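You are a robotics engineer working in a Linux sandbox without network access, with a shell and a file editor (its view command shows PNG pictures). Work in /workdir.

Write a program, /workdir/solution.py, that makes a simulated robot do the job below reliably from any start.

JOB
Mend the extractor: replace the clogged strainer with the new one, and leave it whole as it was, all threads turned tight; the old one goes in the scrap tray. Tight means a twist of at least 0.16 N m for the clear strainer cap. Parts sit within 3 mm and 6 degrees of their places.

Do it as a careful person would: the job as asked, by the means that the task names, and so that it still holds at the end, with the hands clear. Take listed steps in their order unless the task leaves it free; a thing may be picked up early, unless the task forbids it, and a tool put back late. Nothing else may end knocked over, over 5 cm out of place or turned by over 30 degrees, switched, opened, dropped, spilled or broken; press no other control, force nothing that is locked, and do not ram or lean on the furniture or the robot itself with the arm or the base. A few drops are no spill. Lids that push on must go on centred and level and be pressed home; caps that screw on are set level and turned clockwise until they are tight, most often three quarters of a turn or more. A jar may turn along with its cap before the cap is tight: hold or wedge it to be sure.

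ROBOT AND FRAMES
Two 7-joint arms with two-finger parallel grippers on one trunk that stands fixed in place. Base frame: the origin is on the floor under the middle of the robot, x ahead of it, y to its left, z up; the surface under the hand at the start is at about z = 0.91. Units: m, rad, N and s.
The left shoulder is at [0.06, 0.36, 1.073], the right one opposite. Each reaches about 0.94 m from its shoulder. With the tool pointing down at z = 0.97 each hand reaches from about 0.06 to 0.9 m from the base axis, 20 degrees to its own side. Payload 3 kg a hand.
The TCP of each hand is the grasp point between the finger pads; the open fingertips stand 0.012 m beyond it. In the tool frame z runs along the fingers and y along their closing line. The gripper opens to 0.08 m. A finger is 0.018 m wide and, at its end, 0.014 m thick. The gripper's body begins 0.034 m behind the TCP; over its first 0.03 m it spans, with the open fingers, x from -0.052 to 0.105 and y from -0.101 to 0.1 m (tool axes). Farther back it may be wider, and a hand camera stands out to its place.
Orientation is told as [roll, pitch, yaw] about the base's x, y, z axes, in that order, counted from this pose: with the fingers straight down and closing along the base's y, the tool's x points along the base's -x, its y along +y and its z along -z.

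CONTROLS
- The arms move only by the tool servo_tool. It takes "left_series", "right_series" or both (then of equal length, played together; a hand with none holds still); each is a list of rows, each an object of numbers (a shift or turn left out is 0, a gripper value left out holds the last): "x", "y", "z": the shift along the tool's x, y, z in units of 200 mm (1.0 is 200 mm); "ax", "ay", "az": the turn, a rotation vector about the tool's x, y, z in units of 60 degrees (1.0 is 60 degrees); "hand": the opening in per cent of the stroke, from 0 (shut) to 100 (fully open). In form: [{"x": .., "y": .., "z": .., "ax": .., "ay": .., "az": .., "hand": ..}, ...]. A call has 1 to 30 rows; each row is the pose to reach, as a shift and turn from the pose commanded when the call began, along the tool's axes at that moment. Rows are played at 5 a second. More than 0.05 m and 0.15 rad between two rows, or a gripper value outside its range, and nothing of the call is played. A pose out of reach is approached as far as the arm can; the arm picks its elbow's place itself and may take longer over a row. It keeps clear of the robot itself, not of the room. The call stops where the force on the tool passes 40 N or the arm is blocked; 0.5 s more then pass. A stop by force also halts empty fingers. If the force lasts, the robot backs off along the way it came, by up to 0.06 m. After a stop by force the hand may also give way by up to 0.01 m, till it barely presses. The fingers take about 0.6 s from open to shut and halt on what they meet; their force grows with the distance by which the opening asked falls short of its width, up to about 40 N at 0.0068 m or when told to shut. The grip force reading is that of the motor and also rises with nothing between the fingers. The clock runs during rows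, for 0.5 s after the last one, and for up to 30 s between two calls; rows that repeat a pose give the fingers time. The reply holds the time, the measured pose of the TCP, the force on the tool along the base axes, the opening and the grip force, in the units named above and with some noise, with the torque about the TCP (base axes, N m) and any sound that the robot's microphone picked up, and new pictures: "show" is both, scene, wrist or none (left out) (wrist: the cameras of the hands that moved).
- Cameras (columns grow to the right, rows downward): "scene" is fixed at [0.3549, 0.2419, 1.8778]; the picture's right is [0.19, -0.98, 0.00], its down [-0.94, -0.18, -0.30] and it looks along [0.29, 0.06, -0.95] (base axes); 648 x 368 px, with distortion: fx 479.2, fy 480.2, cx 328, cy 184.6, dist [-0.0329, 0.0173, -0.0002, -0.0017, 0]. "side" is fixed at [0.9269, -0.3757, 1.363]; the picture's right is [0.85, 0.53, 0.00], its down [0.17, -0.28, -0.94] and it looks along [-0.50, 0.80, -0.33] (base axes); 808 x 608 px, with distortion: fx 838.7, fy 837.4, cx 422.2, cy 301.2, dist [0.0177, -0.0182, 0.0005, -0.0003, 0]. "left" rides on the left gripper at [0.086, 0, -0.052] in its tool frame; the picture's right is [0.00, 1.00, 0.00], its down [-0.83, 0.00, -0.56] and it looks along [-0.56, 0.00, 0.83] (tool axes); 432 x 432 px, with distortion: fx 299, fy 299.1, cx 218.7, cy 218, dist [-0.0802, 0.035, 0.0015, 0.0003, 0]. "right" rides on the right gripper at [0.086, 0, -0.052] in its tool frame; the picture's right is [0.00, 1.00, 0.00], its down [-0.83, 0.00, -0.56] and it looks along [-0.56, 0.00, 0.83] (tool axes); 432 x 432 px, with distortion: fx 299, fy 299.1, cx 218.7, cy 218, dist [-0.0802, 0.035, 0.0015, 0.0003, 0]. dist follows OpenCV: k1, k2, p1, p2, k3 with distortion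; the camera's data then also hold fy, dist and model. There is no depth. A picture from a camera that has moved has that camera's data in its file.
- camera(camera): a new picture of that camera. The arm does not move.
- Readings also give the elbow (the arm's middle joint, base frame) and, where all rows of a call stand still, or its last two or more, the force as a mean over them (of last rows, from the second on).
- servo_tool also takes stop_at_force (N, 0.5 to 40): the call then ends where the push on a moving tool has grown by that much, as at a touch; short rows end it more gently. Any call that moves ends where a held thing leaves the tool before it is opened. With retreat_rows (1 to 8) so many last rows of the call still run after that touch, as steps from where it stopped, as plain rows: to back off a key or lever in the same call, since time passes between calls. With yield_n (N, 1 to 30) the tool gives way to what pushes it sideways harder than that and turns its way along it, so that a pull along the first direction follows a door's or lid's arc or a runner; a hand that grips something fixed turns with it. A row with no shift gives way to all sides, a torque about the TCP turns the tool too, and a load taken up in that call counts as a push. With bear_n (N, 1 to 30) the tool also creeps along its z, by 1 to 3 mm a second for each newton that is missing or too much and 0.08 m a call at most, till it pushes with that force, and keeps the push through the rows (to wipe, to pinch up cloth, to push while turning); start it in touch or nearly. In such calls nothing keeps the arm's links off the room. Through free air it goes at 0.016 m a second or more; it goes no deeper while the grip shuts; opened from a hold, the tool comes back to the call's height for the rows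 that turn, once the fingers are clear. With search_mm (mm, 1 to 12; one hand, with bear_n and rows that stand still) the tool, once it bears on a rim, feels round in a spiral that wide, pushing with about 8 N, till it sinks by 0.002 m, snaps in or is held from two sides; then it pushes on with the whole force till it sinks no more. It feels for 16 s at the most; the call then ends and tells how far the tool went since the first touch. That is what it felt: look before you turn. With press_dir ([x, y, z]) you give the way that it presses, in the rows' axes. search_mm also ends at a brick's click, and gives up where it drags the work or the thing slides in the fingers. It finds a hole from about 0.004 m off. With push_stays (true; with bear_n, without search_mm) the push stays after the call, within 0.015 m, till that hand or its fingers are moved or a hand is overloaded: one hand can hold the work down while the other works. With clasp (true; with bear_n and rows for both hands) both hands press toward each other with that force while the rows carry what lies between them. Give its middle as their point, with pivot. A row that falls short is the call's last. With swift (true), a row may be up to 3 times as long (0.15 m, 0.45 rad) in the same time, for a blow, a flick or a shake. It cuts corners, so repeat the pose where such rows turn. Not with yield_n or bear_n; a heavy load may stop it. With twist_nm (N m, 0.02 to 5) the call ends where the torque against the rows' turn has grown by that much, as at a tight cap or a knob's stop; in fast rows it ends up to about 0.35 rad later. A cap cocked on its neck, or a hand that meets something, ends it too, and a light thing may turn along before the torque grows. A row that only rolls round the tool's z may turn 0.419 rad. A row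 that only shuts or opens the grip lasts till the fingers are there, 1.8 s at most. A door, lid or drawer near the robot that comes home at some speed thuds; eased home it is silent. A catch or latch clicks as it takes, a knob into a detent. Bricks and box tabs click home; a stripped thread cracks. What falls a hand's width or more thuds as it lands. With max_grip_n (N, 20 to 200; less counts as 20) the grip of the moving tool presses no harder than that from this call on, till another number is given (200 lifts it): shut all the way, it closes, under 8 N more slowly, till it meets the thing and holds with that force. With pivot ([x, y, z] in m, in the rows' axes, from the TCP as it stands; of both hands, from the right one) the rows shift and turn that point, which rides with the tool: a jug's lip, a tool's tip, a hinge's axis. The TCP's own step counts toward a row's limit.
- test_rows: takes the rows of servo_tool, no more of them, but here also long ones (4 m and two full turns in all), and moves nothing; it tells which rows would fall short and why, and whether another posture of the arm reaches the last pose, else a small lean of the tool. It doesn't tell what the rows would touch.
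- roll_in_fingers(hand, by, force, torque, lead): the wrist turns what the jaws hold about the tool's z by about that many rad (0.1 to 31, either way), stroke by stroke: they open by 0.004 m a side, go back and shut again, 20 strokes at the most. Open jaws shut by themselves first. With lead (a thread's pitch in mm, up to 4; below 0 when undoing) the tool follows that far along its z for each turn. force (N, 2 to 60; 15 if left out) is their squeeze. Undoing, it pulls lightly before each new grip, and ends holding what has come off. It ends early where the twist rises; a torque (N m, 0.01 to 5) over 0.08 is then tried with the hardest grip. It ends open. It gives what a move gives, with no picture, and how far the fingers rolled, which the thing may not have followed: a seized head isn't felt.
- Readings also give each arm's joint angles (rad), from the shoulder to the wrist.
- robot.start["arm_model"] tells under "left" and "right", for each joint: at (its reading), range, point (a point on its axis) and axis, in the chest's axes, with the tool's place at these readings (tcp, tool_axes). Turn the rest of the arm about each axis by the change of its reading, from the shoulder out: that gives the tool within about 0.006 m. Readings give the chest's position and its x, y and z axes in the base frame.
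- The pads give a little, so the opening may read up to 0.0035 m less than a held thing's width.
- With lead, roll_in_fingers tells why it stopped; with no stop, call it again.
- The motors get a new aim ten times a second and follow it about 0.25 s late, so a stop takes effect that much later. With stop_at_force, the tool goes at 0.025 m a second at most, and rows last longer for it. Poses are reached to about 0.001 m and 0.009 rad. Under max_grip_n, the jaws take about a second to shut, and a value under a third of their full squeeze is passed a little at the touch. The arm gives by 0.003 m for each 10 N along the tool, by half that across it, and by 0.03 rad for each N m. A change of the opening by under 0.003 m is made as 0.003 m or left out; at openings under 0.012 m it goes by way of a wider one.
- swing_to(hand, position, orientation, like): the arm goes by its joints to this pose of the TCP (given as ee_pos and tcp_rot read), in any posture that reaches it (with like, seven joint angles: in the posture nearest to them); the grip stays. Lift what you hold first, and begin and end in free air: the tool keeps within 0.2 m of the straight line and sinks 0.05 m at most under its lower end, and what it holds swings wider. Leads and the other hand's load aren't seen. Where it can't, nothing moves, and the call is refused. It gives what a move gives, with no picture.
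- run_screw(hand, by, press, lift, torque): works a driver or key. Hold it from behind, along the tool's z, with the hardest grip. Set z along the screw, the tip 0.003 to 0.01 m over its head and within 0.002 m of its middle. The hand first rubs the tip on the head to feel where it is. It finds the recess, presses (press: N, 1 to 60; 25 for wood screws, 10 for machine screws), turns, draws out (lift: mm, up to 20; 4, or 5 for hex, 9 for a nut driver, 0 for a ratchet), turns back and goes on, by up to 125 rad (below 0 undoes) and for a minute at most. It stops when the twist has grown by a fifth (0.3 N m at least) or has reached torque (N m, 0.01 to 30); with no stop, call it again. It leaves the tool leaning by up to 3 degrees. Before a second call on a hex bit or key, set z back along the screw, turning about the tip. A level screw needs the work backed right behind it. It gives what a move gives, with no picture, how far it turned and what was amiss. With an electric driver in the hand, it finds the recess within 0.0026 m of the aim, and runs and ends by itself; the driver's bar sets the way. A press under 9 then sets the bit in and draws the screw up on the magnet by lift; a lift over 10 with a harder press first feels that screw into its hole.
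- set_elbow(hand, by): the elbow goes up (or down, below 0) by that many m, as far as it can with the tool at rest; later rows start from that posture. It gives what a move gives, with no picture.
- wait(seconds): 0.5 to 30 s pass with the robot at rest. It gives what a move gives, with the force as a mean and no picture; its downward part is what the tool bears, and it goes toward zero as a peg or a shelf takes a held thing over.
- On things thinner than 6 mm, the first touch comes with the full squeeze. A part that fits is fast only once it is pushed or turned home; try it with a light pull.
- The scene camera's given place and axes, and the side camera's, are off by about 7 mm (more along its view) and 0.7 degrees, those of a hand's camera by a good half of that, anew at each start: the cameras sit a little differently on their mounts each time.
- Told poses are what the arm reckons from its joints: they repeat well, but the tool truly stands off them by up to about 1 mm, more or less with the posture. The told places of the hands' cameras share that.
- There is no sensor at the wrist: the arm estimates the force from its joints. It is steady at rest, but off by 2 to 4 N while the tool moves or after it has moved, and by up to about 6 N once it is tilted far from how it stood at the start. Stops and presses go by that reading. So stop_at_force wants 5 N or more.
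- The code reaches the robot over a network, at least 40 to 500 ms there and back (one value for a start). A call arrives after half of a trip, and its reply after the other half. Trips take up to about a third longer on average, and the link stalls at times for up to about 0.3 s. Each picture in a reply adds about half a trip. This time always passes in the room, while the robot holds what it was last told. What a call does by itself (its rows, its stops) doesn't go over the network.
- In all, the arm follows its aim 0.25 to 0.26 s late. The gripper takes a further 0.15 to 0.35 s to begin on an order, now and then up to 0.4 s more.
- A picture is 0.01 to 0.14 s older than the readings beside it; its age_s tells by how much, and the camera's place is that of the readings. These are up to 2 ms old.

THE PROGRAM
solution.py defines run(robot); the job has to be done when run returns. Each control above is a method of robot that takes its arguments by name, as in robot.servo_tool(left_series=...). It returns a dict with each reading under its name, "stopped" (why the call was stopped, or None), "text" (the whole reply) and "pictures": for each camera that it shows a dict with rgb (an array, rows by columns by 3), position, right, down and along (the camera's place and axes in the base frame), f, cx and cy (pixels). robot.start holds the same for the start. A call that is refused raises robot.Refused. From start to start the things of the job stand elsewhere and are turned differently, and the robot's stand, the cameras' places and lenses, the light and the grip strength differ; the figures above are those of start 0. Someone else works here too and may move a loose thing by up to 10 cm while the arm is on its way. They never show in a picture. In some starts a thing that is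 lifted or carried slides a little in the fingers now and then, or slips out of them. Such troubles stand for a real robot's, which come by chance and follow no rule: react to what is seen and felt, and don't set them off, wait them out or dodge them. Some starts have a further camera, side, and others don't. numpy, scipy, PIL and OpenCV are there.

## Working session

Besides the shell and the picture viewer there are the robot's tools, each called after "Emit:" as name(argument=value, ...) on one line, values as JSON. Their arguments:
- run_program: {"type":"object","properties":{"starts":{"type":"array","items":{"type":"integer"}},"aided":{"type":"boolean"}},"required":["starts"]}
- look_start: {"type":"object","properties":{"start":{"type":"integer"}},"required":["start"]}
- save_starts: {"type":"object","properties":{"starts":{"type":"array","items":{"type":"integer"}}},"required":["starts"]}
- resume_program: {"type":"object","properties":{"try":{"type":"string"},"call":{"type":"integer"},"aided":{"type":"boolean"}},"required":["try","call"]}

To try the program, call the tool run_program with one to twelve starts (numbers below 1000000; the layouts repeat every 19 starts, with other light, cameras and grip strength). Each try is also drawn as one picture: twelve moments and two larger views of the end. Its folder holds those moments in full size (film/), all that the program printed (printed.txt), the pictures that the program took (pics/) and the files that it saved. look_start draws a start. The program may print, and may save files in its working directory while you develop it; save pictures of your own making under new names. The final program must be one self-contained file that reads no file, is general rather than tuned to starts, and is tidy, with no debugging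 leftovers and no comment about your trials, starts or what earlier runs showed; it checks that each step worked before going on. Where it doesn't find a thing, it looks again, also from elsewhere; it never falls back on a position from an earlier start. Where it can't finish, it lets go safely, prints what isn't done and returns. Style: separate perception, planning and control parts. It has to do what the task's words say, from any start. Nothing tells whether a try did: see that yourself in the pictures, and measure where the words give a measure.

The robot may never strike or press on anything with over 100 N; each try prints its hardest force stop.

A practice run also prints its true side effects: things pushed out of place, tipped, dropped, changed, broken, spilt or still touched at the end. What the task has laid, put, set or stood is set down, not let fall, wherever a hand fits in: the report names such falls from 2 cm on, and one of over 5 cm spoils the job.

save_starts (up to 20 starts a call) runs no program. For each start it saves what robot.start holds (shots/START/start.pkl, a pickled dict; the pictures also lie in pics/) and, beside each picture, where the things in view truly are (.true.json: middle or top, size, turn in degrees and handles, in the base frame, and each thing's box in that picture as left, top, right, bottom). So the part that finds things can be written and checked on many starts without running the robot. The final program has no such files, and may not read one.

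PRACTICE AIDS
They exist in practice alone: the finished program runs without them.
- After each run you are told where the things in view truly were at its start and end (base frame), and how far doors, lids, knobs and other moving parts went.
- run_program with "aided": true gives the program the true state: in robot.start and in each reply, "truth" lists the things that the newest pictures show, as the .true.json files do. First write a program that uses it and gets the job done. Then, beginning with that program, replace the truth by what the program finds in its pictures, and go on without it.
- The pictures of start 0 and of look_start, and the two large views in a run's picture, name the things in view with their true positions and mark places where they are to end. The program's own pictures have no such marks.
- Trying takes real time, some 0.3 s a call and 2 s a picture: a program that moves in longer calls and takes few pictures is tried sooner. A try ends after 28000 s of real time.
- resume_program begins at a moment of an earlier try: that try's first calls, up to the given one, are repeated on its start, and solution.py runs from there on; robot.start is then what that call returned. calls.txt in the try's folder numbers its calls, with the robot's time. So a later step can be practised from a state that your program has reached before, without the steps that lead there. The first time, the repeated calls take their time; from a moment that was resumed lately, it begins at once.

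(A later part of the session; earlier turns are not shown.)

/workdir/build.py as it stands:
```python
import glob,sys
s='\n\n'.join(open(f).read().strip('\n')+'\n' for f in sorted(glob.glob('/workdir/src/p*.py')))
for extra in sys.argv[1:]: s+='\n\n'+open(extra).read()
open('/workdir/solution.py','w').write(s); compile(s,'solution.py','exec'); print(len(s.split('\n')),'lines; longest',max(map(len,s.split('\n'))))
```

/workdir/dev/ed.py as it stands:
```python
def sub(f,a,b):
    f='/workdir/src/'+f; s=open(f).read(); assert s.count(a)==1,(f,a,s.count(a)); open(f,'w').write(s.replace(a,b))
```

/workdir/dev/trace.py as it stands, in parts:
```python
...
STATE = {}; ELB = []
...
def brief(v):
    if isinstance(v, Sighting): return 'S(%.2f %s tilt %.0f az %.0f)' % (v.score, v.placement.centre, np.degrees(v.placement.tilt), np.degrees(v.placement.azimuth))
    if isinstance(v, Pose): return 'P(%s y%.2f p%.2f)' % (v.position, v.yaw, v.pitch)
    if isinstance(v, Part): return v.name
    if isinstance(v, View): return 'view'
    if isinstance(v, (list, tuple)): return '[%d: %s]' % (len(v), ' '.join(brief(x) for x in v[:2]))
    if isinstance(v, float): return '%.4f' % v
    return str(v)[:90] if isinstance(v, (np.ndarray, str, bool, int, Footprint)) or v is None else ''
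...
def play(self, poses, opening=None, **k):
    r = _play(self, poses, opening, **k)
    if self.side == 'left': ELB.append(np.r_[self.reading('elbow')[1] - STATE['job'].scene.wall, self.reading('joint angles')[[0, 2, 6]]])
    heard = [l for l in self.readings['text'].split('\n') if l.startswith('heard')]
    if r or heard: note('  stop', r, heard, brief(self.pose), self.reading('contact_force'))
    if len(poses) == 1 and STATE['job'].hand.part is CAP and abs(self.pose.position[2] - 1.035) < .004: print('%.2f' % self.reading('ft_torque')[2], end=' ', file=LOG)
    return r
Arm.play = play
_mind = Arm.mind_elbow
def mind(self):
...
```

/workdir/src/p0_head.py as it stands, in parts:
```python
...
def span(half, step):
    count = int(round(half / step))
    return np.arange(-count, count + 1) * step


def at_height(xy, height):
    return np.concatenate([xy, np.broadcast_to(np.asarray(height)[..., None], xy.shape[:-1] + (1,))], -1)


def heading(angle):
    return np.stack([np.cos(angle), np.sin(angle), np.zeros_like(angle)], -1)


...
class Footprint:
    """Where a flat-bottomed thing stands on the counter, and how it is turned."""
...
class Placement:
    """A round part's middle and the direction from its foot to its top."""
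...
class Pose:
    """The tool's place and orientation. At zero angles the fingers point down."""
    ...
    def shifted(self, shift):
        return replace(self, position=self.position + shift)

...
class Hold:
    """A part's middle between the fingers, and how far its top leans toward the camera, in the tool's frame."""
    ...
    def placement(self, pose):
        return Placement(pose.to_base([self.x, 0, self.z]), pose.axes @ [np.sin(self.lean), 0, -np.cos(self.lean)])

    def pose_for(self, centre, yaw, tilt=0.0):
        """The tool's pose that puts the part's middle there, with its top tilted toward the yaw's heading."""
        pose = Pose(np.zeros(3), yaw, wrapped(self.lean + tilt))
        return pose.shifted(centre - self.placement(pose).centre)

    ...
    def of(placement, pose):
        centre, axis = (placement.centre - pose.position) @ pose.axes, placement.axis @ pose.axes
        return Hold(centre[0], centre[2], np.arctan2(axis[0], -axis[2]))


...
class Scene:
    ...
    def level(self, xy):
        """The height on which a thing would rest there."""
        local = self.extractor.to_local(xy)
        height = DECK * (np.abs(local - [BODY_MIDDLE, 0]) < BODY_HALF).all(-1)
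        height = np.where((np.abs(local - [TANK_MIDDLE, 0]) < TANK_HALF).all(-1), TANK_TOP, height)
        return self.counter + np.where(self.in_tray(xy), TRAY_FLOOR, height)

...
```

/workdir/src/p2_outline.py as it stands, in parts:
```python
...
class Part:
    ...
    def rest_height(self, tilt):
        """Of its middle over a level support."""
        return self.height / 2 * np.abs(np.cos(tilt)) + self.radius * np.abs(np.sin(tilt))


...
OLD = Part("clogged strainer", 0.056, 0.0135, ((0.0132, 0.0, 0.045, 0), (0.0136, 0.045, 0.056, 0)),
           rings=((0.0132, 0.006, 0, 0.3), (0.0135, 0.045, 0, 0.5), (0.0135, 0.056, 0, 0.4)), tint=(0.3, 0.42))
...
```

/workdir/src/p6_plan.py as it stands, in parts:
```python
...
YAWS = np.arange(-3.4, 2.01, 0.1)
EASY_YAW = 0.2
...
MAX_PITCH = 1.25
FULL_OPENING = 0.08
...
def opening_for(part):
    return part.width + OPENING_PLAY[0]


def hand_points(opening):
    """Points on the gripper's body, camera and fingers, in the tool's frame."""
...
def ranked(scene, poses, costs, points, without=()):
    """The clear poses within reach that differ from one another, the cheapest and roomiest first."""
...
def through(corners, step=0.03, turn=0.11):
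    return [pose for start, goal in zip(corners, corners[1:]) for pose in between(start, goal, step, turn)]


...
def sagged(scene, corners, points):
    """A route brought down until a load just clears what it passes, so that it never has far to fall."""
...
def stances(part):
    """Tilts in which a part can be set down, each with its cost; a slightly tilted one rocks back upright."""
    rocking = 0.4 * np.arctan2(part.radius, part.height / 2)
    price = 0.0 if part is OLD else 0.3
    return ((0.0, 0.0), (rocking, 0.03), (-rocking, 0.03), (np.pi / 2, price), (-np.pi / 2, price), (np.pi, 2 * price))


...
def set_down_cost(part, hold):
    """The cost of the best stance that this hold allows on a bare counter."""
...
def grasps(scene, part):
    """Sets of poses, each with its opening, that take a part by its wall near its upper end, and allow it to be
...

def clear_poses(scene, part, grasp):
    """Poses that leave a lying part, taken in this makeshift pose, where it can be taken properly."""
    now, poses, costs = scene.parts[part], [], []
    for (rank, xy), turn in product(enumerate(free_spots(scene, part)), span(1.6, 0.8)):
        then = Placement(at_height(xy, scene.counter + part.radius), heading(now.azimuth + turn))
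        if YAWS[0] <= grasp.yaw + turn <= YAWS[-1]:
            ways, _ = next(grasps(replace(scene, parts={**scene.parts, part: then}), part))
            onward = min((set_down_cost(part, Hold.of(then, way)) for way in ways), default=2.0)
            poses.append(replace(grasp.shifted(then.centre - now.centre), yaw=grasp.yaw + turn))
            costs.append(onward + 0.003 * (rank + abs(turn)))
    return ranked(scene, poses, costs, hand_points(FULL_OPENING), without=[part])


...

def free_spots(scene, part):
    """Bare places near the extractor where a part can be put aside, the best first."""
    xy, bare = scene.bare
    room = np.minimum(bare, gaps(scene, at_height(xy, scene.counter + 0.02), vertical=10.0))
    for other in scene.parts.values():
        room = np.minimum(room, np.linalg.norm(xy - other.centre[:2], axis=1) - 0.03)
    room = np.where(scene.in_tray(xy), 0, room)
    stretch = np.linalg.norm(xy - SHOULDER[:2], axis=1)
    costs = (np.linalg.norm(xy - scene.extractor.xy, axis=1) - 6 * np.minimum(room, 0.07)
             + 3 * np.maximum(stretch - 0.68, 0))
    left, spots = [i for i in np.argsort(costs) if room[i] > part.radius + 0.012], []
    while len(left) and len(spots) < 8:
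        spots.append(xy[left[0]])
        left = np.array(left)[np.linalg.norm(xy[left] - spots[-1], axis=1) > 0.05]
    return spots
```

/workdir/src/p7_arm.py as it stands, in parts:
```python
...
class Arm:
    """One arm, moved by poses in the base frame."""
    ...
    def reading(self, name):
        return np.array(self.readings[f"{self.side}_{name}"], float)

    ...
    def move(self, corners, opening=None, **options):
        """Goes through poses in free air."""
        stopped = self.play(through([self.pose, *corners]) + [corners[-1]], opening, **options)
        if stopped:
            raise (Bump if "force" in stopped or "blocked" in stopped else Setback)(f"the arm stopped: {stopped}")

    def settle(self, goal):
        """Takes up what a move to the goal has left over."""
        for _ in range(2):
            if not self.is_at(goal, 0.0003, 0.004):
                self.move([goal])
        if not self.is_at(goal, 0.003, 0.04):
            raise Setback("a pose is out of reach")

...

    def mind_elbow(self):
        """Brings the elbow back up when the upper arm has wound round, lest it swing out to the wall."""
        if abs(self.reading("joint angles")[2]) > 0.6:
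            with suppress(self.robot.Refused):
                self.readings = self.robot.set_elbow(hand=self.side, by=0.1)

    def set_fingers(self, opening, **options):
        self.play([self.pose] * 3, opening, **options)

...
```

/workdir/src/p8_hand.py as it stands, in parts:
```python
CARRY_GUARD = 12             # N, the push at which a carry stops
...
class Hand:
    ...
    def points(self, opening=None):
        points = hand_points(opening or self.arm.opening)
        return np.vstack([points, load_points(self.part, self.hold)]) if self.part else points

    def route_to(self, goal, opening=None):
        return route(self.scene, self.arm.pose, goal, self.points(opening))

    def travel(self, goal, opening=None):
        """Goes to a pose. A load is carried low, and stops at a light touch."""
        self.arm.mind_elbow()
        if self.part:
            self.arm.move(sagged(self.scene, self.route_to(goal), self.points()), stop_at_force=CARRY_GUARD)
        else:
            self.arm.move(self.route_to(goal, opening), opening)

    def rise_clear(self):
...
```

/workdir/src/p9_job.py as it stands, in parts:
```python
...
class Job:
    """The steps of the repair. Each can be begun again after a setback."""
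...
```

View /workdir/runs/035_start415/film.png

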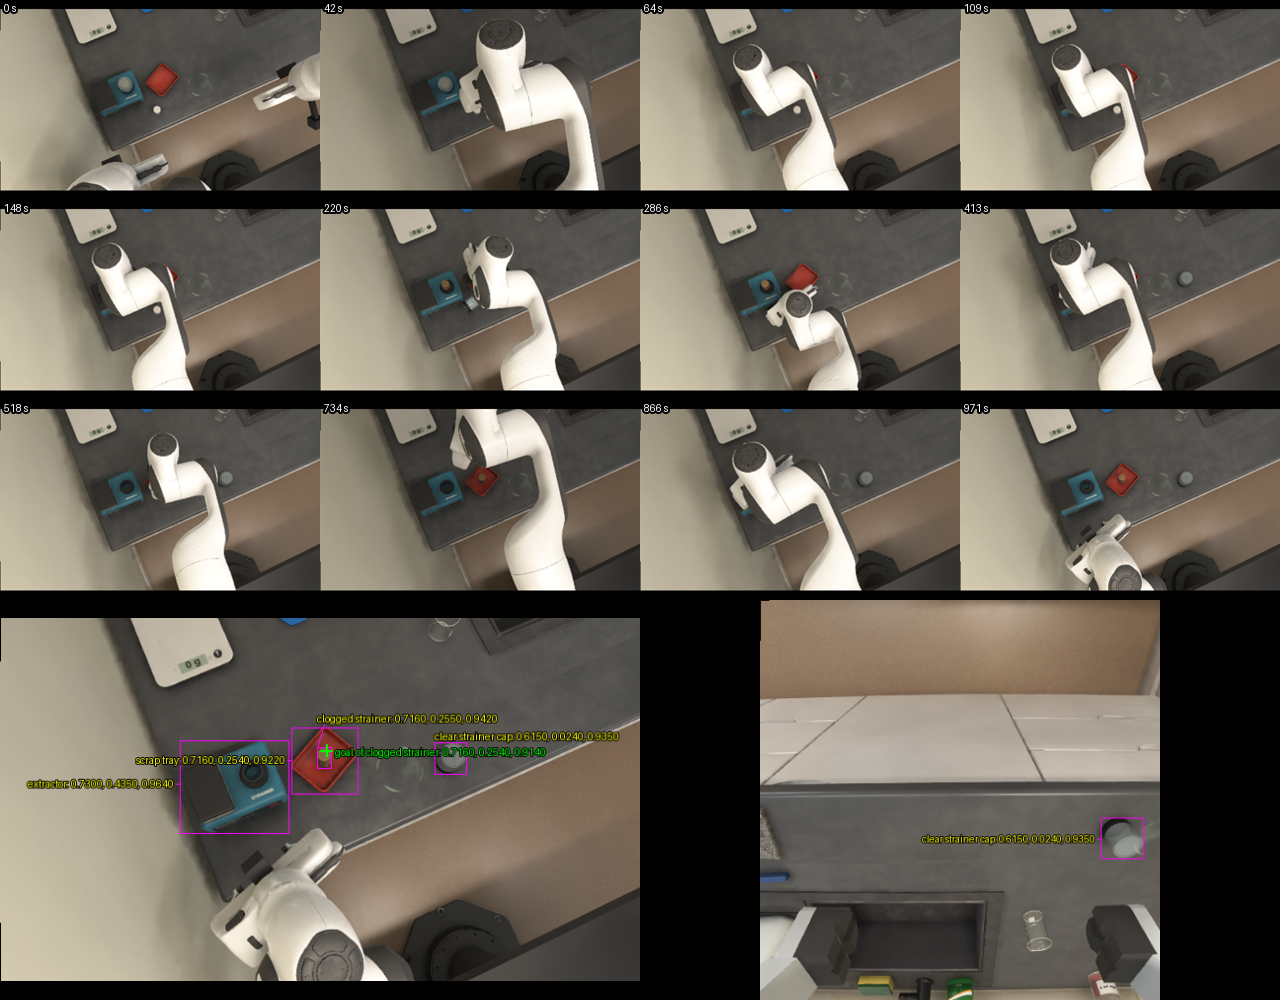

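```bash
cd /workdir; cat > dev/x_elb.py <<'E'
def run(robot):
    job = STATE['job'] = Job(robot); h = job.hand; a = job.arm; sc = job.scene
    sc.counter = .91; sc.wall = .56; sc.extractor = Footprint(np.array([.73, .392]), 1.57); sc.tray = Footprint(np.array([.716, .255]), 2.02)
    say = lambda tag: print(tag, brief(a.pose), a.reading('joint angles'), a.reading('elbow'))
    say('start')
    for i in range(3):
        a.readings = robot.set_elbow(hand='left', by=0.1); say('up')
    goal = Pose(np.array([.545, .431, 1.037]), .3, -.5)
    P = through([a.pose, *h.route_to(goal)])
    for ch in np.array_split(np.arange(len(P)), 5):
        r = a.play([P[i] for i in ch]); say(str(r)[:40])
        if r or a.reading('elbow')[1] > .44: break
    for i in range(2):
        a.readings = robot.set_elbow(hand='left', by=0.1); say('up')
E
python3 build.py dev/trace.py dev/x_elb.py
```

```text
1826 lines; longest 235
```

Emit:
resume_program(try="035_start415", call=251)

```text
start 415: the program ran to its end; ended at 596 s after 10 calls; force stops 0; side effects: ex strainer on the floor; picture: runs/036_start415/film.png
truly, at the start (base frame, m): strainer middle [0.611, 0.323, 0.938], turned 108.0 degrees; clear strainer cap middle [0.73, 0.392, 1.02], turned -90.0 degrees; clogged strainer middle [0.73, 0.392, 1.013], turned -90.0 degrees; scrap top [0.716, 0.255, 0.914], turned 116.0 degrees; extractor middle [0.73, 0.435, 0.964], turned -90.0 degrees
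truly, at the end (base frame, m): strainer middle [-0.213, 0.53, 0.014], turned -81.0 degrees; clear strainer cap middle [0.615, 0.024, 0.935], turned -43.0 degrees; clogged strainer middle [0.716, 0.255, 0.942], turned -44.0 degrees; scrap top [0.716, 0.254, 0.914], turned 117.0 degrees; extractor middle [0.73, 0.435, 0.964], turned -90.0 degrees; scrap tray middle [0.716, 0.254, 0.922], turned 117.0 degrees; top wide drawer middle [0.772, 0.225, 0.752], slid to 0.0 (shut 0.0, open 0.42)
truly, parts that move: kitchen scale tare button slides from 0 (shut) to 2 (open) mm: -0 at the start, -0 to -0 on the way, -0 at the end; top wide drawer slides from 0 (shut) to 420 (open) mm: 0 at the start, 0 to 0 on the way, 0 at the end; middle wide drawer slides from 0 (shut) to 420 (open) mm: 0 at the start, 0 to 0 on the way, 0 at the end
start P([0.6222 0.2703 1.027 ] y1.80 p-0.25) [ 0.775  0.197 -0.581  1.96  -0.133  1.124  2.063] [0.1838 0.3019 1.3689]
up P([0.6222 0.2703 1.027 ] y1.80 p-0.25) [ 0.775  0.197 -0.581  1.96  -0.133  1.124  2.063] [0.1838 0.3019 1.3689]
up P([0.6222 0.2703 1.027 ] y1.80 p-0.25) [ 0.775  0.197 -0.581  1.96  -0.133  1.124  2.063] [0.1838 0.3019 1.3689]
up P([0.6222 0.2703 1.027 ] y1.80 p-0.25) [ 0.775  0.197 -0.581  1.96  -0.133  1.124  2.063] [0.1838 0.3019 1.3689]
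None P([0.6107 0.2933 1.0288] y1.59 p-0.28) [ 0.768  0.115 -0.585  2.061 -0.25   1.052  1.902] [0.167  0.3201 1.3791]
None P([0.5893 0.3387 1.0311] y1.16 p-0.36) [ 0.73  -0.056 -0.6    2.267 -0.497  0.88   1.6  ] [0.128  0.3611 1.3921]
None P([0.5724 0.3735 1.0329] y0.83 p-0.41) [ 0.677 -0.188 -0.635  2.416 -0.668  0.719  1.347] [0.0949 0.3949 1.396 ]
None P([0.5561 0.408  1.0365] y0.52 p-0.47) [ 0.654 -0.321 -0.744  2.539 -0.841  0.546  1.075] [0.061  0.4299 1.3918]
stopped in row 3 (left hand): the arm wa P([0.547  0.4271 1.0359] y0.34 p-0.49) [ 0.649 -0.382 -0.833  2.594 -0.866  0.442  0.846] [0.044  0.4489 1.3872]
up P([0.5466 0.4283 1.0364] y0.34 p-0.49) [ 0.501 -0.339 -0.688  2.608 -0.756  0.398  0.775] [0.046  0.4281 1.392 ]
up P([0.5466 0.4282 1.0363] y0.34 p-0.49) [ 0.192 -0.29  -0.37   2.63  -0.541  0.335  0.625] [0.0491 0.3921 1.3979]
```

```bash
cd /workdir; cat > /tmp/e.py <<'E'
import sys; sys.path.insert(0,'dev')
from ed import sub
s=open('src/p7_arm.py').read()
a=s.index('    def mind_elbow(self):'); b=s.index('    def set_fingers')
s=s[:a]+s[b:]
open('src/p7_arm.py','w').write(s)
sub('p7_arm.py','''    def settle(self, goal):''','''    def move_far(self, corners, opening=None, **options):
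        """While the upper arm is wound round, the elbow is raised on the way, lest it swing out to the wall."""
        poses = through([self.pose, *corners])
        while len(poses) > 3 and abs(self.reading("joint angles")[2]) > 0.35:
            with suppress(self.robot.Refused):
                self.readings = self.robot.set_elbow(hand=self.side, by=0.1)
            self.move(poses[:3], opening, **options)
            poses = poses[3:]
        self.move(poses, opening, **options)

    def settle(self, goal):''')
sub('p8_hand.py','''        self.arm.mind_elbow()
        if self.part:
            self.arm.move(sagged(self.scene, self.route_to(goal), self.points()), stop_at_force=CARRY_GUARD)
        else:
            self.arm.move(self.route_to(goal, opening), opening)
''','''        if self.part:
            self.arm.move_far(sagged(self.scene, self.route_to(goal), self.points()), stop_at_force=CARRY_GUARD)
        else:
            self.arm.move_far(self.route_to(goal, opening), opening)
''')
s=open('src/p6_plan.py').read()
a=s.index('def clear_poses'); b=s.index('def free_spots')
s=s[:a]+'''def onward_cost(scene, part, placement):
    """The cost of standing a part up that has been laid down like this."""
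    ways, _ = next(grasps(replace(scene, parts={**scene.parts, part: placement}), part))
    return min((set_down_cost(part, Hold.of(placement, way)) for way in ways), default=2.0)


def clear_poses(scene, part, grasp):
    """Poses that leave a lying part, taken in this makeshift pose, where it can be taken properly."""
    now, poses, costs = scene.parts[part], [], []
    for (rank, xy), turn in product(enumerate(free_spots(scene, part)), span(1.6, 0.8)):
        then = Placement(at_height(xy, scene.counter + part.radius), heading(now.azimuth + turn))
        if YAWS[0] <= grasp.yaw + turn <= YAWS[-1]:
            poses.append(replace(grasp.shifted(then.centre - now.centre), yaw=grasp.yaw + turn))
            costs.append(onward_cost(scene, part, then) + 0.003 * (rank + abs(turn)))
    return ranked(scene, poses, costs, hand_points(FULL_OPENING), without=[part])


def set_down_poses(scene, part, hold, spots):
    """Poses that leave a held part at rest on one of the spots; lying, it is turned so that it can be stood up."""
    poses, costs = [], []
    for (rank, xy), (tilt, cost) in product(enumerate(spots), stances(part)):
        centre = at_height(xy, scene.level(xy) + part.rest_height(tilt))
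        stopgap = part is not OLD and abs(np.cos(tilt)) < 0.1
        for yaw in YAWS[::4] if stopgap else YAWS:
            pose = hold.pose_for(centre, yaw, tilt)
            if abs(pose.pitch) < MAX_PITCH:
                onward = onward_cost(scene, part, hold.placement(pose)) if stopgap else 0.0
                poses.append(pose)
                costs.append(cost + onward + 0.003 * rank + 0.03 * abs(pose.pitch) + 0.002 * abs(yaw - EASY_YAW))
    return ranked(scene, poses, costs, hand_points(opening_for(part)))


'''+s[b:]
open('src/p6_plan.py','w').write(s)
s=open('dev/trace.py').read()
a=s.index('_mind = Arm.mind_elbow'); b=s.index('def run(robot)')
open('dev/trace.py','w').write(s[:a]+s[b:])
E
python3 /tmp/e.py; awk 'length>120{print FILENAME": "FNR}' src/*.py
cat > dev/x_elb.py <<'E'
def run(robot):
    job = STATE['job'] = Job(robot); h = job.hand; a = job.arm; sc = job.scene
    sc.counter = .91; sc.wall = .56; sc.extractor = Footprint(np.array([.73, .392]), 1.57); sc.tray = Footprint(np.array([.716, .255]), 2.02)
    h.travel(Pose(np.array([.545, .431, 1.037]), .3, -.5), .08)
    print(np.array(ELB), brief(a.pose))
E
python3 build.py dev/trace.py dev/x_elb.py
grep -h "calibrate\|turn_extr\|find_tray" runs/035_start411/log.txt | head -3 | cut -c1-170; awk '$2>440 && $2<472' runs/035_start411/calls.txt | tr '\n' ';'
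```

```text
1822 lines; longest 235
  33.9 calibrate_mount  -> [2: [-0.0013  0.0034  0.0067 -0.0021 -0.002   0.0028] S(0.88 [0.4294 0.4918 1.0154] tilt 0 az 0)]  (5s)
  33.9 turn_extractor  -> Footprint(xy=array([0.4294, 0.4918]), yaw=np.float64(1.56))  (0s)
  46.6 find_tray  -> Footprint(xy=array([0.3098, 0.3378]), yaw=np.float64(0.373))  (0s)
196 441.6 s servo_tool;197 443.1 s servo_tool;198 443.6 s camera;199 446.3 s wait;200 446.8 s test_rows;201 451.6 s servo_tool;202 452.0 s camera;203 452.9 s test_rows;204 457.5 s servo_tool;205 457.9 s camera;206 458.5 s test_rows;207 463.0 s servo_tool;208 463.4 s camera;209 464.1 s test_rows;210 469.2 s servo_tool;211 469.6 s camera;
```

Emit:
resume_program(try="035_start415", call=251)

```text
start 415: the program crashed; ended at 597 s after 11 calls; force stops 0; side effects: ex strainer on the floor; picture: runs/037_start415/film.png
truly, at the start (base frame, m): strainer middle [0.611, 0.323, 0.938], turned 108.0 degrees; clear strainer cap middle [0.73, 0.392, 1.02], turned -90.0 degrees; clogged strainer middle [0.73, 0.392, 1.013], turned -90.0 degrees; scrap top [0.716, 0.255, 0.914], turned 116.0 degrees; extractor middle [0.73, 0.435, 0.964], turned -90.0 degrees
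truly, at the end (base frame, m): strainer middle [-0.213, 0.53, 0.014], turned -81.0 degrees; clear strainer cap middle [0.615, 0.024, 0.935], turned -43.0 degrees; clogged strainer middle [0.716, 0.255, 0.942], turned -44.0 degrees; scrap top [0.716, 0.254, 0.914], turned 117.0 degrees; extractor middle [0.73, 0.435, 0.964], turned -90.0 degrees; scrap tray middle [0.716, 0.254, 0.922], turned 117.0 degrees; top wide drawer middle [0.772, 0.225, 0.752], slid to 0.0 (shut 0.0, open 0.42)
truly, parts that move: top wide drawer slides from 0 (shut) to 420 (open) mm: 0 at the start, 0 to 0 on the way, 0 at the end; kitchen scale tare button slides from 0 (shut) to 2 (open) mm: -0 at the start, -0 to -0 on the way, -0 at the end
Traceback (most recent call last):
  File "solution.py", line 1820, in run
    h.travel(Pose(np.array([.545, .431, 1.037]), .3, -.5), .08)
    ~~~~~~~~^^^^^^^^^^^^^^^^^^^^^^^^^^^^^^^^^^^^^^^^^^^^^^^^^^^
  File "solution.py", line 1272, in travel
    self.arm.move_far(self.route_to(goal, opening), opening)
    ~~~~~~~~~~~~~~~~~^^^^^^^^^^^^^^^^^^^^^^^^^^^^^^^^^^^^^^^
  File "solution.py", line 1190, in move_far
    self.move(poses, opening, **options)
    ~~~~~~~~~^^^^^^^^^^^^^^^^^^^^^^^^^^^
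  File "solution.py", line 1180, in move
    raise (Bump if "force" in stopped or "blocked" in stopped else Setback)(f"the arm stopped: {stopped}")
<run_path>.Bump: the arm stopped: stopped in row 2 (left hand): the arm was blocked (forearm on something outside); the commanded pose is now the measured one
```

```bash
cd /workdir && ls && wc -l src/*.py && cat build.py && cat src/p7_arm.py
```

```text
build.py
dev
mont.py
mont2.py
mt.py
pics
runs
shots
solution.py
src
start0
summ.py
v
  183 src/p0_head.py
   73 src/p1_view.py
  156 src/p2_outline.py
  122 src/p3_scene.py
  159 src/p4_find.py
   66 src/p5_calibrate.py
  326 src/p6_plan.py
  125 src/p7_arm.py
  217 src/p8_hand.py
  319 src/p9_job.py
 1746 total
import glob,sys
s='\n\n'.join(open(f).read().strip('\n')+'\n' for f in sorted(glob.glob('/workdir/src/p*.py')))
for extra in sys.argv[1:]: s+='\n\n'+open(extra).read()
open('/workdir/solution.py','w').write(s); compile(s,'solution.py','exec'); print(len(s.split('\n')),'lines; longest',max(map(len,s.split('\n'))))
# ---------------------------------------------------------------------------------------------------------
# Control
# ---------------------------------------------------------------------------------------------------------

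ROWS_PER_CALL = 26


class Setback(Exception):
    """Something went wrong that is worth another try."""
    weight = 1


class Missing(Setback):
    """A whole search has not found a thing."""
    weight = 4


class Bump(Setback):
    """The arm has met something where the way was thought to be free."""
    weight = 2


class OutOfGrasp(Setback):
    """The fingers can't get round a part."""
    weight = 3


class Arm:
    """One arm, moved by poses in the base frame."""

    def __init__(self, robot, side):
        self.robot, self.side = robot, side
        self.readings = robot.start
        self.mount_error = None

    def reading(self, name):
        return np.array(self.readings[f"{self.side}_{name}"], float)

    @property
    def pose(self):
        roll, pitch, yaw = self.reading("tcp_rot")
        return Pose(self.reading("ee_pos"), yaw - 2 * np.pi if yaw > 2.5 else yaw, pitch, roll)

    @property
    def opening(self):
        return float(self.reading("gripper_width"))

    @property
    def twist(self):
        """The torque against a clockwise turn about the vertical."""
        return float(self.reading("ft_torque")[2])

    def series(self, poses, opening=None):
        here, rows = self.pose, []
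        for pose in poses:
            shift = (pose.position - here.position) @ here.axes / 0.2
            turn = Rotation.from_matrix(here.axes.T @ pose.axes).as_rotvec() / (np.pi / 3)
            rows.append(dict(zip(("x", "y", "z", "ax", "ay", "az"), np.r_[shift, turn].tolist())))
            if opening is not None:
                rows[-1]["hand"] = 100 * min(opening / FULL_OPENING, 1.0)
        return {f"{self.side}_series": rows}

    def play(self, poses, opening=None, **options):
        """Plays poses as rows. Gives why the arm stopped early, or None."""
        count = int(np.ceil(len(poses) / ROWS_PER_CALL))
        for rows in np.array_split(np.arange(len(poses)), count):
            if rows[0] and np.linalg.norm(poses[rows[0] - 1].position - self.pose.position) > 0.015:
                return "the way is out of reach"
            try:
                self.readings = self.robot.servo_tool(**self.series([poses[i] for i in rows], opening), **options)
            except self.robot.Refused as refusal:
                return str(refusal)
            if self.readings["stopped"]:
                return self.readings["stopped"]
        return None

    def move(self, corners, opening=None, **options):
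        """Goes through poses in free air."""
        stopped = self.play(through([self.pose, *corners]) + [corners[-1]], opening, **options)
        if stopped:
            raise (Bump if "force" in stopped or "blocked" in stopped else Setback)(f"the arm stopped: {stopped}")

    def move_far(self, corners, opening=None, **options):
        """While the upper arm is wound round, the elbow is raised on the way, lest it swing out to the wall."""
        poses = through([self.pose, *corners])
        while len(poses) > 3 and abs(self.reading("joint angles")[2]) > 0.35:
            with suppress(self.robot.Refused):
                self.readings = self.robot.set_elbow(hand=self.side, by=0.1)
            self.move(poses[:3], opening, **options)
            poses = poses[3:]
        self.move(poses, opening, **options)

    def settle(self, goal):
        """Takes up what a move to the goal has left over."""
        for _ in range(2):
            if not self.is_at(goal, 0.0003, 0.004):
                self.move([goal])
        if not self.is_at(goal, 0.003, 0.04):
            raise Setback("a pose is out of reach")

    def is_at(self, goal, distance, angle):
        here = self.pose
        return (np.linalg.norm(goal.position - here.position) < distance
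                and Rotation.from_matrix(here.axes.T @ goal.axes).magnitude() < angle)

    def feel_toward(self, goal, force=6):
        """Goes slowly toward the goal. Tells whether something was met on the way."""
        return bool(self.play(between(self.pose, goal, 0.002, 0.02), stop_at_force=force))

    def reaches(self, corners):
        try:
            reply = self.robot.test_rows(**self.series(through([self.pose, *corners], 0.2, 0.6)))
        except self.robot.Refused:
            return False
        return "every row is in reach" in reply["text"]

    def set_fingers(self, opening, **options):
        self.play([self.pose] * 3, opening, **options)

    def wait(self, seconds):
        self.readings = self.robot.wait(seconds=seconds)

    def look(self):
        picture = self.robot.camera(camera=self.side)["pictures"][self.side]
        return hand_view(picture, self.mount_error, self.pose, self.opening)
```

```bash
cd /workdir && cat src/p6_plan.py
```

```text
# ---------------------------------------------------------------------------------------------------------
# Planning
# ---------------------------------------------------------------------------------------------------------

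SHOULDER = np.array([0.06, 0.36, 1.073])
ARM_LENGTH = 0.70            # shoulder to wrist
CAMERA_PLACE = np.array([0.086, 0.0, -0.052])
CAMERA_LOOK = np.array([-0.56, 0.0, 0.83])
YAWS = np.arange(-3.4, 2.01, 0.1)
EASY_YAW = 0.2
PITCHES = span(1.2, 0.1)
MAX_PITCH = 1.25
FULL_OPENING = 0.08
FINGER_WIDTH = 0.018
OPENING_PLAY = (0.024, 0.01)       # by how much the fingers are wider than what they go round
GRIP_DEPTH = 0.011           # of the TCP under a part's end
APPROACH = 0.034             # the last stretch of a descent, which is made by touch
TRAVEL_HEIGHT = 0.06         # of the fingers over the counter
CARRY_HEIGHT = 0.02          # of a load over the counter
SLIDE = 0.012                # how far a load may have slid out of the fingers unseen
ROOMY, TIGHT = 0.022, 0.002  # clearances
CALIBRATION_POSES = (        # from the counter under the neck
    Pose(np.array([0.0, 0.0, 0.22]), -1.3), Pose(np.array([-0.01, -0.01, 0.19]), -0.6),
    Pose(np.array([-0.03, -0.05, 0.25]), 0.0, -0.15, 0.3), Pose(np.array([0.02, 0.0, 0.21]), 0.0, 0.35),
    Pose(np.array([0.0, -0.01, 0.24]), 0.9), Pose(np.array([0.0, 0.0, 0.22]), 1.84),
    Pose(np.array([0.0, 0.0, 0.175]), 1.3))
OVERVIEWS = ((-0.06, -0.13, 0.0, 0.2), (0.02, -0.22, 0.0, 0.1), (-0.09, 0.03, 1.2, 0.2), (0.17, 0.0, 0.8, -0.1),
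             (-0.03, -0.42, -0.6, 0.1), (0.2, -0.25, 0.0, -0.1))          # aim from the neck, yaw, pitch
SCOUTING_POSES = (Pose(np.array([0.40, 0.33, 1.25]), 0.2, 0.1), Pose(np.array([0.28, 0.33, 1.27]), 0.3, 0.35),
                  Pose(np.array([0.50, 0.25, 1.22]), 0.6), Pose(np.array([0.40, 0.10, 1.25])))
RIGHT_HAND_ASIDE = Pose(np.array([0.38, -0.25, 1.25]))


def opening_for(part):
    return part.width + OPENING_PLAY[0]


def hand_points(opening):
    """Points on the gripper's body, camera and fingers, in the tool's frame."""
    palm = lattice(span(0.033, 0.0165), span(0.102, 0.0146), [-0.034, -0.1])
    camera = lattice(np.linspace(-0.054, 0.107, 12), span(0.025, 0.025), [-0.036, -0.08])
    finger = np.vstack([lattice(FINGER_WIDTH * span(0.5, 0.5), [0, 0.007, 0.014], [0.012, -0.008]),
                        lattice([-0.011, 0.011], [0.008, 0.028], [-0.025])]) + [0, opening / 2, 0]
    return np.vstack([palm, camera, finger, finger * [1, -1, 1]])


def load_points(part, hold):
    """Points round both ends of a held part, in the tool's frame, with room for it to slide."""
    axis, across = np.array([[np.sin(hold.lean), 0, -np.cos(hold.lean)], [np.cos(hold.lean), 0, np.sin(hold.lean)]])
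    angles, ends = lattice(np.arange(8) * np.pi / 4, [-0.5, 0.5]).T[..., None]
    rim = np.cos(angles) * across + np.sin(angles) * [0, 1, 0]
    points = [hold.x, 0, hold.z] + ends * part.height * axis + part.radius * rim
    return np.vstack([points, points + [0, 0, SLIDE]])


def wrist_place(pose):
    """The wrist's joint stands behind the tool and off its axis, toward the shoulder."""
    along = pose.axes[:, 2]
    behind = pose.position - 0.21 * along
    inward = unit((SHOULDER - behind) * [1, 1, 0])
    return behind + 0.088 * unit(inward - (inward @ along) * (along - UP) / (1 - along[2]))


def within_reach(pose):
    return np.linalg.norm(wrist_place(pose) - SHOULDER) < ARM_LENGTH


def obstacles(scene, without):
    """Boxes as footprint, half sizes and top."""
    def box(frame, middle, half, height):
        return Footprint(frame.to_base(middle), frame.yaw), np.array(half), scene.counter + height

    if scene.extractor:
        yield box(scene.extractor, [BODY_MIDDLE, 0], BODY_HALF, DECK)
        yield box(scene.extractor, [TANK_MIDDLE, 0], TANK_HALF, TANK_TOP)
        yield box(scene.extractor, [0, 0], [0.022, 0.022], NECK_TOP)
    if scene.tray:
        yield box(scene.tray, [0, 0], TRAY_HALF, TRAY_FLOOR)
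        for side in (1, -1):
            yield box(scene.tray, [side * (TRAY_HALF[0] - 0.003), 0], [0.003, TRAY_HALF[1]], TRAY_RIM)
            yield box(scene.tray, [0, side * (TRAY_HALF[1] - 0.003)], [TRAY_HALF[0], 0.003], TRAY_RIM)
    for part, placement in scene.parts.items():
        if part not in without:
            half = [part.rest_height(placement.tilt + np.pi / 2), part.radius]
            yield (Footprint(placement.centre[:2], placement.azimuth), np.array(half),
                   placement.centre[2] + part.rest_height(placement.tilt))


def gaps(scene, points, without=(), vertical=2.0):
    """How far points keep from everything, with a lost part standing on any of it. Heights are known best,
    so they count `vertical` times."""
    points = points - max([part.height for part in scene.lost], default=0.0) * UP
    nearest = np.minimum(vertical * (points[..., 2] - scene.counter), scene.wall - points[..., 1])
    for footprint, half, top in obstacles(scene, without):
        beyond = np.concatenate([np.abs(footprint.to_local(points[..., :2])) - half,
                                 vertical * (points[..., 2:] - top)], -1)
        nearest = np.minimum(nearest, np.linalg.norm(np.maximum(beyond, 0), axis=-1) + np.minimum(beyond.max(-1), 0))
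    return nearest


def clearances(scene, poses, points, without=()):
    """For each pose, how far the tool's points and the wrist keep from everything."""
    tool = gaps(scene, np.array([pose.to_base(points) for pose in poses]), without).min(1)
    wrist = gaps(scene, np.array([wrist_place(pose) for pose in poses]), without, 1.0) - 0.065
    return np.minimum(tool, wrist)


def ranked(scene, poses, costs, points, without=()):
    """The clear poses within reach that differ from one another, the cheapest and roomiest first."""
    usable = [i for i, pose in enumerate(poses) if within_reach(pose) and within_reach(pose.shifted(0.08 * UP))]
    if not usable:
        return []
    room = clearances(scene, [poses[i] for i in usable], points, without)
    chosen = []
    for k in np.argsort(np.array(costs)[usable] + 2 * np.maximum(0.008 - room, 0) - np.minimum(room, ROOMY)):
        pose = poses[usable[k]]
        novel = all(abs(pose.yaw - other.yaw) + abs(pose.pitch - other.pitch) > 0.29 for other in chosen)
        if novel and room[k] > TIGHT:
            chosen.append(pose)
    return chosen


def between(start, goal, step, turn):
    """Even steps from one pose to another, without the first."""
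    angle = np.linalg.norm([goal.yaw - start.yaw, goal.pitch - start.pitch, goal.roll - start.roll])
    count = int(max(1, np.ceil(np.linalg.norm(goal.position - start.position) / step), np.ceil(angle / turn)))
    return [start.toward(goal, (i + 1) / count) for i in range(count)]


def through(corners, step=0.03, turn=0.11):
    return [pose for start, goal in zip(corners, corners[1:]) for pose in between(start, goal, step, turn)]


def orbit(pose, xy, angle, turn):
    """Poses that follow the cap's thread about a vertical axis; a positive angle undoes it."""
    count = int(np.ceil(abs(angle) / turn))
    return [replace(pose, yaw=pose.yaw + done, position=at_height(Footprint(xy, done).to_base(pose.position[:2] - xy),
                                                                  pose.position[2] + THREAD_LEAD * done))
            for done in angle * np.arange(1, count + 1) / count]


def level_for(scene, pose, points, height):
    """The tool's level at which the lowest of its points is that high over the counter."""
    return scene.counter + height - (points @ pose.axes[2]).min()


def route(scene, start, goal, points):
    """Corners of a way up, across and down, as low as is roomy and, if need be, bent away from the wall."""
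    def raised(pose, rise):
        return pose.at_level(max(pose.position[2], level_for(scene, pose, points, TRAVEL_HEIGHT + rise)))

    best, best_room = None, -np.inf
    for rise, dodge in sorted(lattice(np.arange(0, 0.22, 0.01), [0, 0.05, 0.11]).tolist(), key=sum):
        across = [raised(start, rise), raised(goal, rise)]
        if dodge:
            across[1:1] = [pose.shifted([0, -dodge, 0]) for pose in across]
        room = clearances(scene, across[:1] + through(across, 0.012, 0.15), points).min()
        if room > best_room + 0.001:
            best, best_room = across, room
        if room >= ROOMY:
            break
    return [start] + best + [goal]


def sagged(scene, corners, points):
    """A route brought down until a load just clears what it passes, so that it never has far to fall."""
    def lowest(pose):
        levels = np.r_[level_for(scene, pose, points, CARRY_HEIGHT):pose.position[2]:0.01, pose.position[2]]
        cramped = clearances(scene, [pose.at_level(level) for level in levels], points) < ROOMY
        return levels[np.flatnonzero(np.r_[True, cramped[:-1] | cramped[-1]]).max()]

    across = corners[1:2] + through(corners[1:-1], 0.012, 0.11)
    needed = np.r_[corners[0].position[2], ndimage.maximum_filter1d([lowest(pose) for pose in across], 3),
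                   corners[-1].position[2]]
    levels = np.minimum(np.maximum.accumulate(needed), np.maximum.accumulate(needed[::-1])[::-1])
    return [pose.at_level(level) for pose, level in zip(across + corners[-1:], levels[1:])]


def viewpoint(target, distance, yaw, pitch):
    """The pose from which the hand's camera looks at a target."""
    pose = Pose(np.zeros(3), yaw, pitch)
    return pose.shifted(target - pose.to_base(CAMERA_PLACE + distance * CAMERA_LOOK))


def overview_poses(scene):
    """Clear poses within reach that together show the counter round the extractor."""
    poses = []
    for x, y, yaw, pitch in OVERVIEWS:
        target = at_height(scene.extractor.xy + [x, y], scene.counter)
        options = [viewpoint(target, distance, yaw, pitch) for distance in (0.42, 0.37, 0.32)]
        poses += [pose for pose, room in zip(options, clearances(scene, options, hand_points(FULL_OPENING)))
                  if room > ROOMY and within_reach(pose)][:1]
    return poses


def viewpoints_round(scene, target):
    """Three clear poses that look at a target from different sides."""
    poses = [viewpoint(target, distance, yaw, pitch)
             for distance, yaw, pitch in lattice([0.2, 0.26, 0.34], np.arange(-1.8, 1.81, 0.3), [0.2, 0, -0.25, -0.5])]
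    room = clearances(scene, poses, hand_points(FULL_OPENING))
    poses = [pose for pose, gap in zip(poses, room) if gap > ROOMY and within_reach(pose)]
    chosen = []

    def merit(pose):
        eye = pose.to_base(CAMERA_PLACE) - target
        apart = min([angle_between(unit(eye), unit(other.to_base(CAMERA_PLACE) - target)) for other in chosen] + [0.8])
        return apart - 2 * np.linalg.norm(eye) - 0.3 * abs(pose.pitch) - 0.02 * abs(pose.yaw - EASY_YAW)

    while poses and len(chosen) < 3:
        chosen.append(max(poses, key=merit))
    return sorted(chosen, key=lambda pose: pose.yaw)


def stances(part):
    """Tilts in which a part can be set down, each with its cost; a slightly tilted one rocks back upright."""
    rocking = 0.4 * np.arctan2(part.radius, part.height / 2)
    price = 0.0 if part is OLD else 0.3
    return ((0.0, 0.0), (rocking, 0.03), (-rocking, 0.03), (np.pi / 2, price), (-np.pi / 2, price), (np.pi, 2 * price))


def settled(scene, part, placement):
    """How a part comes to rest that is let go like this."""
    if abs(placement.axis[2]) > 0.7:
        axis = np.sign(placement.axis[2]) * UP
        xy = (placement.centre - placement.axis * axis[2] * part.height / 2)[:2]
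    else:
        axis, xy = heading(placement.azimuth), placement.centre[:2]
    return Placement(at_height(xy, scene.level(xy) + part.rest_height(np.arccos(axis[2]))), axis)


def set_down_cost(part, hold):
    """The cost of the best stance that this hold allows on a bare counter."""
    costs = [1.0]
    for tilt, cost in stances(part):
        pose = hold.pose_for(part.rest_height(tilt) * UP, 0.0, tilt)
        if abs(pose.pitch) < MAX_PITCH and pose.to_base(hand_points(opening_for(part)))[:, 2].min() > 0.004:
            costs.append(cost + 0.02 * abs(pose.pitch))
    return min(costs)


def yaws_along(azimuth):
    return [yaw for yaw in azimuth + np.pi * np.arange(-3, 3) if YAWS[0] <= yaw <= YAWS[-1]]


def grasps(scene, part):
    """Sets of poses, each with its opening, that take a part by its wall near its upper end, and allow it to be
    stood up as far as may be."""
    placement = scene.parts[part]
    end = 1 if placement.tilt < 2.2 else -1
    point = placement.centre + end * (part.height / 2 - GRIP_DEPTH) * placement.axis
    if np.sin(placement.tilt) < 0.12:
        families = [YAWS]
    else:
        families = [[yaw] for yaw in yaws_along(placement.azimuth)]
        point = point + 0.004 * np.sin(placement.tilt) * UP
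    poses, costs = [], []
    for yaws in families:
        for pitch in PITCHES:
            cost = set_down_cost(part, Hold.of(placement, Pose(point, yaws[0], pitch))) + 0.03 * abs(pitch)
            poses += [Pose(point, yaw, pitch) for yaw in yaws]
            costs += [cost + 0.002 * abs(yaw - EASY_YAW) for yaw in yaws]
    for opening in part.width + np.array(OPENING_PLAY):
        yield ranked(scene, poses, costs, hand_points(opening), without=[part]), opening


def makeshift_grasps(scene, part):
    """Sets of poses, each with its opening, that take a lying part anywhere along its wall or by its ends."""
    placement = scene.parts[part]
    by_wall = part.width, 0.0, placement.centre + 0.004 * UP + span(0.016, 0.008)[:, None] * placement.axis
    by_ends = part.height, np.pi / 2, [placement.centre + (part.radius - 0.008) * UP]
    for skew, (width, turn, points) in product((0.0, 0.3, -0.3, 0.55, -0.55), (by_wall, by_ends)):
        opening = (width + FINGER_WIDTH * np.sin(abs(skew))) / np.cos(skew) + OPENING_PLAY[1]
        yaws = yaws_along(placement.azimuth + turn + skew)
        poses = [Pose(point, yaw, pitch) for point, yaw, pitch in product(points, yaws, PITCHES)]
        costs = [0.03 * abs(pose.pitch) + 0.5 * np.linalg.norm(pose.position - placement.centre) for pose in poses]
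        if opening < FULL_OPENING:
            yield ranked(scene, poses, costs, hand_points(opening), without=[part]), opening


def onward_cost(scene, part, placement):
    """The cost of standing a part up that has been laid down like this."""
    ways, _ = next(grasps(replace(scene, parts={**scene.parts, part: placement}), part))
    return min((set_down_cost(part, Hold.of(placement, way)) for way in ways), default=2.0)


def clear_poses(scene, part, grasp):
    """Poses that leave a lying part, taken in this makeshift pose, where it can be taken properly."""
    now, poses, costs = scene.parts[part], [], []
    for (rank, xy), turn in product(enumerate(free_spots(scene, part)), span(1.6, 0.8)):
        then = Placement(at_height(xy, scene.counter + part.radius), heading(now.azimuth + turn))
        if YAWS[0] <= grasp.yaw + turn <= YAWS[-1]:
            poses.append(replace(grasp.shifted(then.centre - now.centre), yaw=grasp.yaw + turn))
            costs.append(onward_cost(scene, part, then) + 0.003 * (rank + abs(turn)))
    return ranked(scene, poses, costs, hand_points(FULL_OPENING), without=[part])


def set_down_poses(scene, part, hold, spots):
    """Poses that leave a held part at rest on one of the spots; lying, it is turned so that it can be stood up."""
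    poses, costs = [], []
    for (rank, xy), (tilt, cost) in product(enumerate(spots), stances(part)):
        centre = at_height(xy, scene.level(xy) + part.rest_height(tilt))
        stopgap = part is not OLD and abs(np.cos(tilt)) < 0.1
        for yaw in YAWS[::4] if stopgap else YAWS:
            pose = hold.pose_for(centre, yaw, tilt)
            if abs(pose.pitch) < MAX_PITCH:
                onward = onward_cost(scene, part, hold.placement(pose)) if stopgap else 0.0
                poses.append(pose)
                costs.append(cost + onward + 0.003 * rank + 0.03 * abs(pose.pitch) + 0.002 * abs(yaw - EASY_YAW))
    return ranked(scene, poses, costs, hand_points(opening_for(part)))


def free_spots(scene, part):
    """Bare places near the extractor where a part can be put aside, the best first."""
    xy, bare = scene.bare
    room = np.minimum(bare, gaps(scene, at_height(xy, scene.counter + 0.02), vertical=10.0))
    for other in scene.parts.values():
        room = np.minimum(room, np.linalg.norm(xy - other.centre[:2], axis=1) - 0.03)
    room = np.where(scene.in_tray(xy), 0, room)
    stretch = np.linalg.norm(xy - SHOULDER[:2], axis=1)
    costs = (np.linalg.norm(xy - scene.extractor.xy, axis=1) - 6 * np.minimum(room, 0.07)
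             + 3 * np.maximum(stretch - 0.68, 0))
    left, spots = [i for i in np.argsort(costs) if room[i] > part.radius + 0.012], []
    while len(left) and len(spots) < 8:
        spots.append(xy[left[0]])
        left = np.array(left)[np.linalg.norm(xy[left] - spots[-1], axis=1) > 0.05]
    return spots
```

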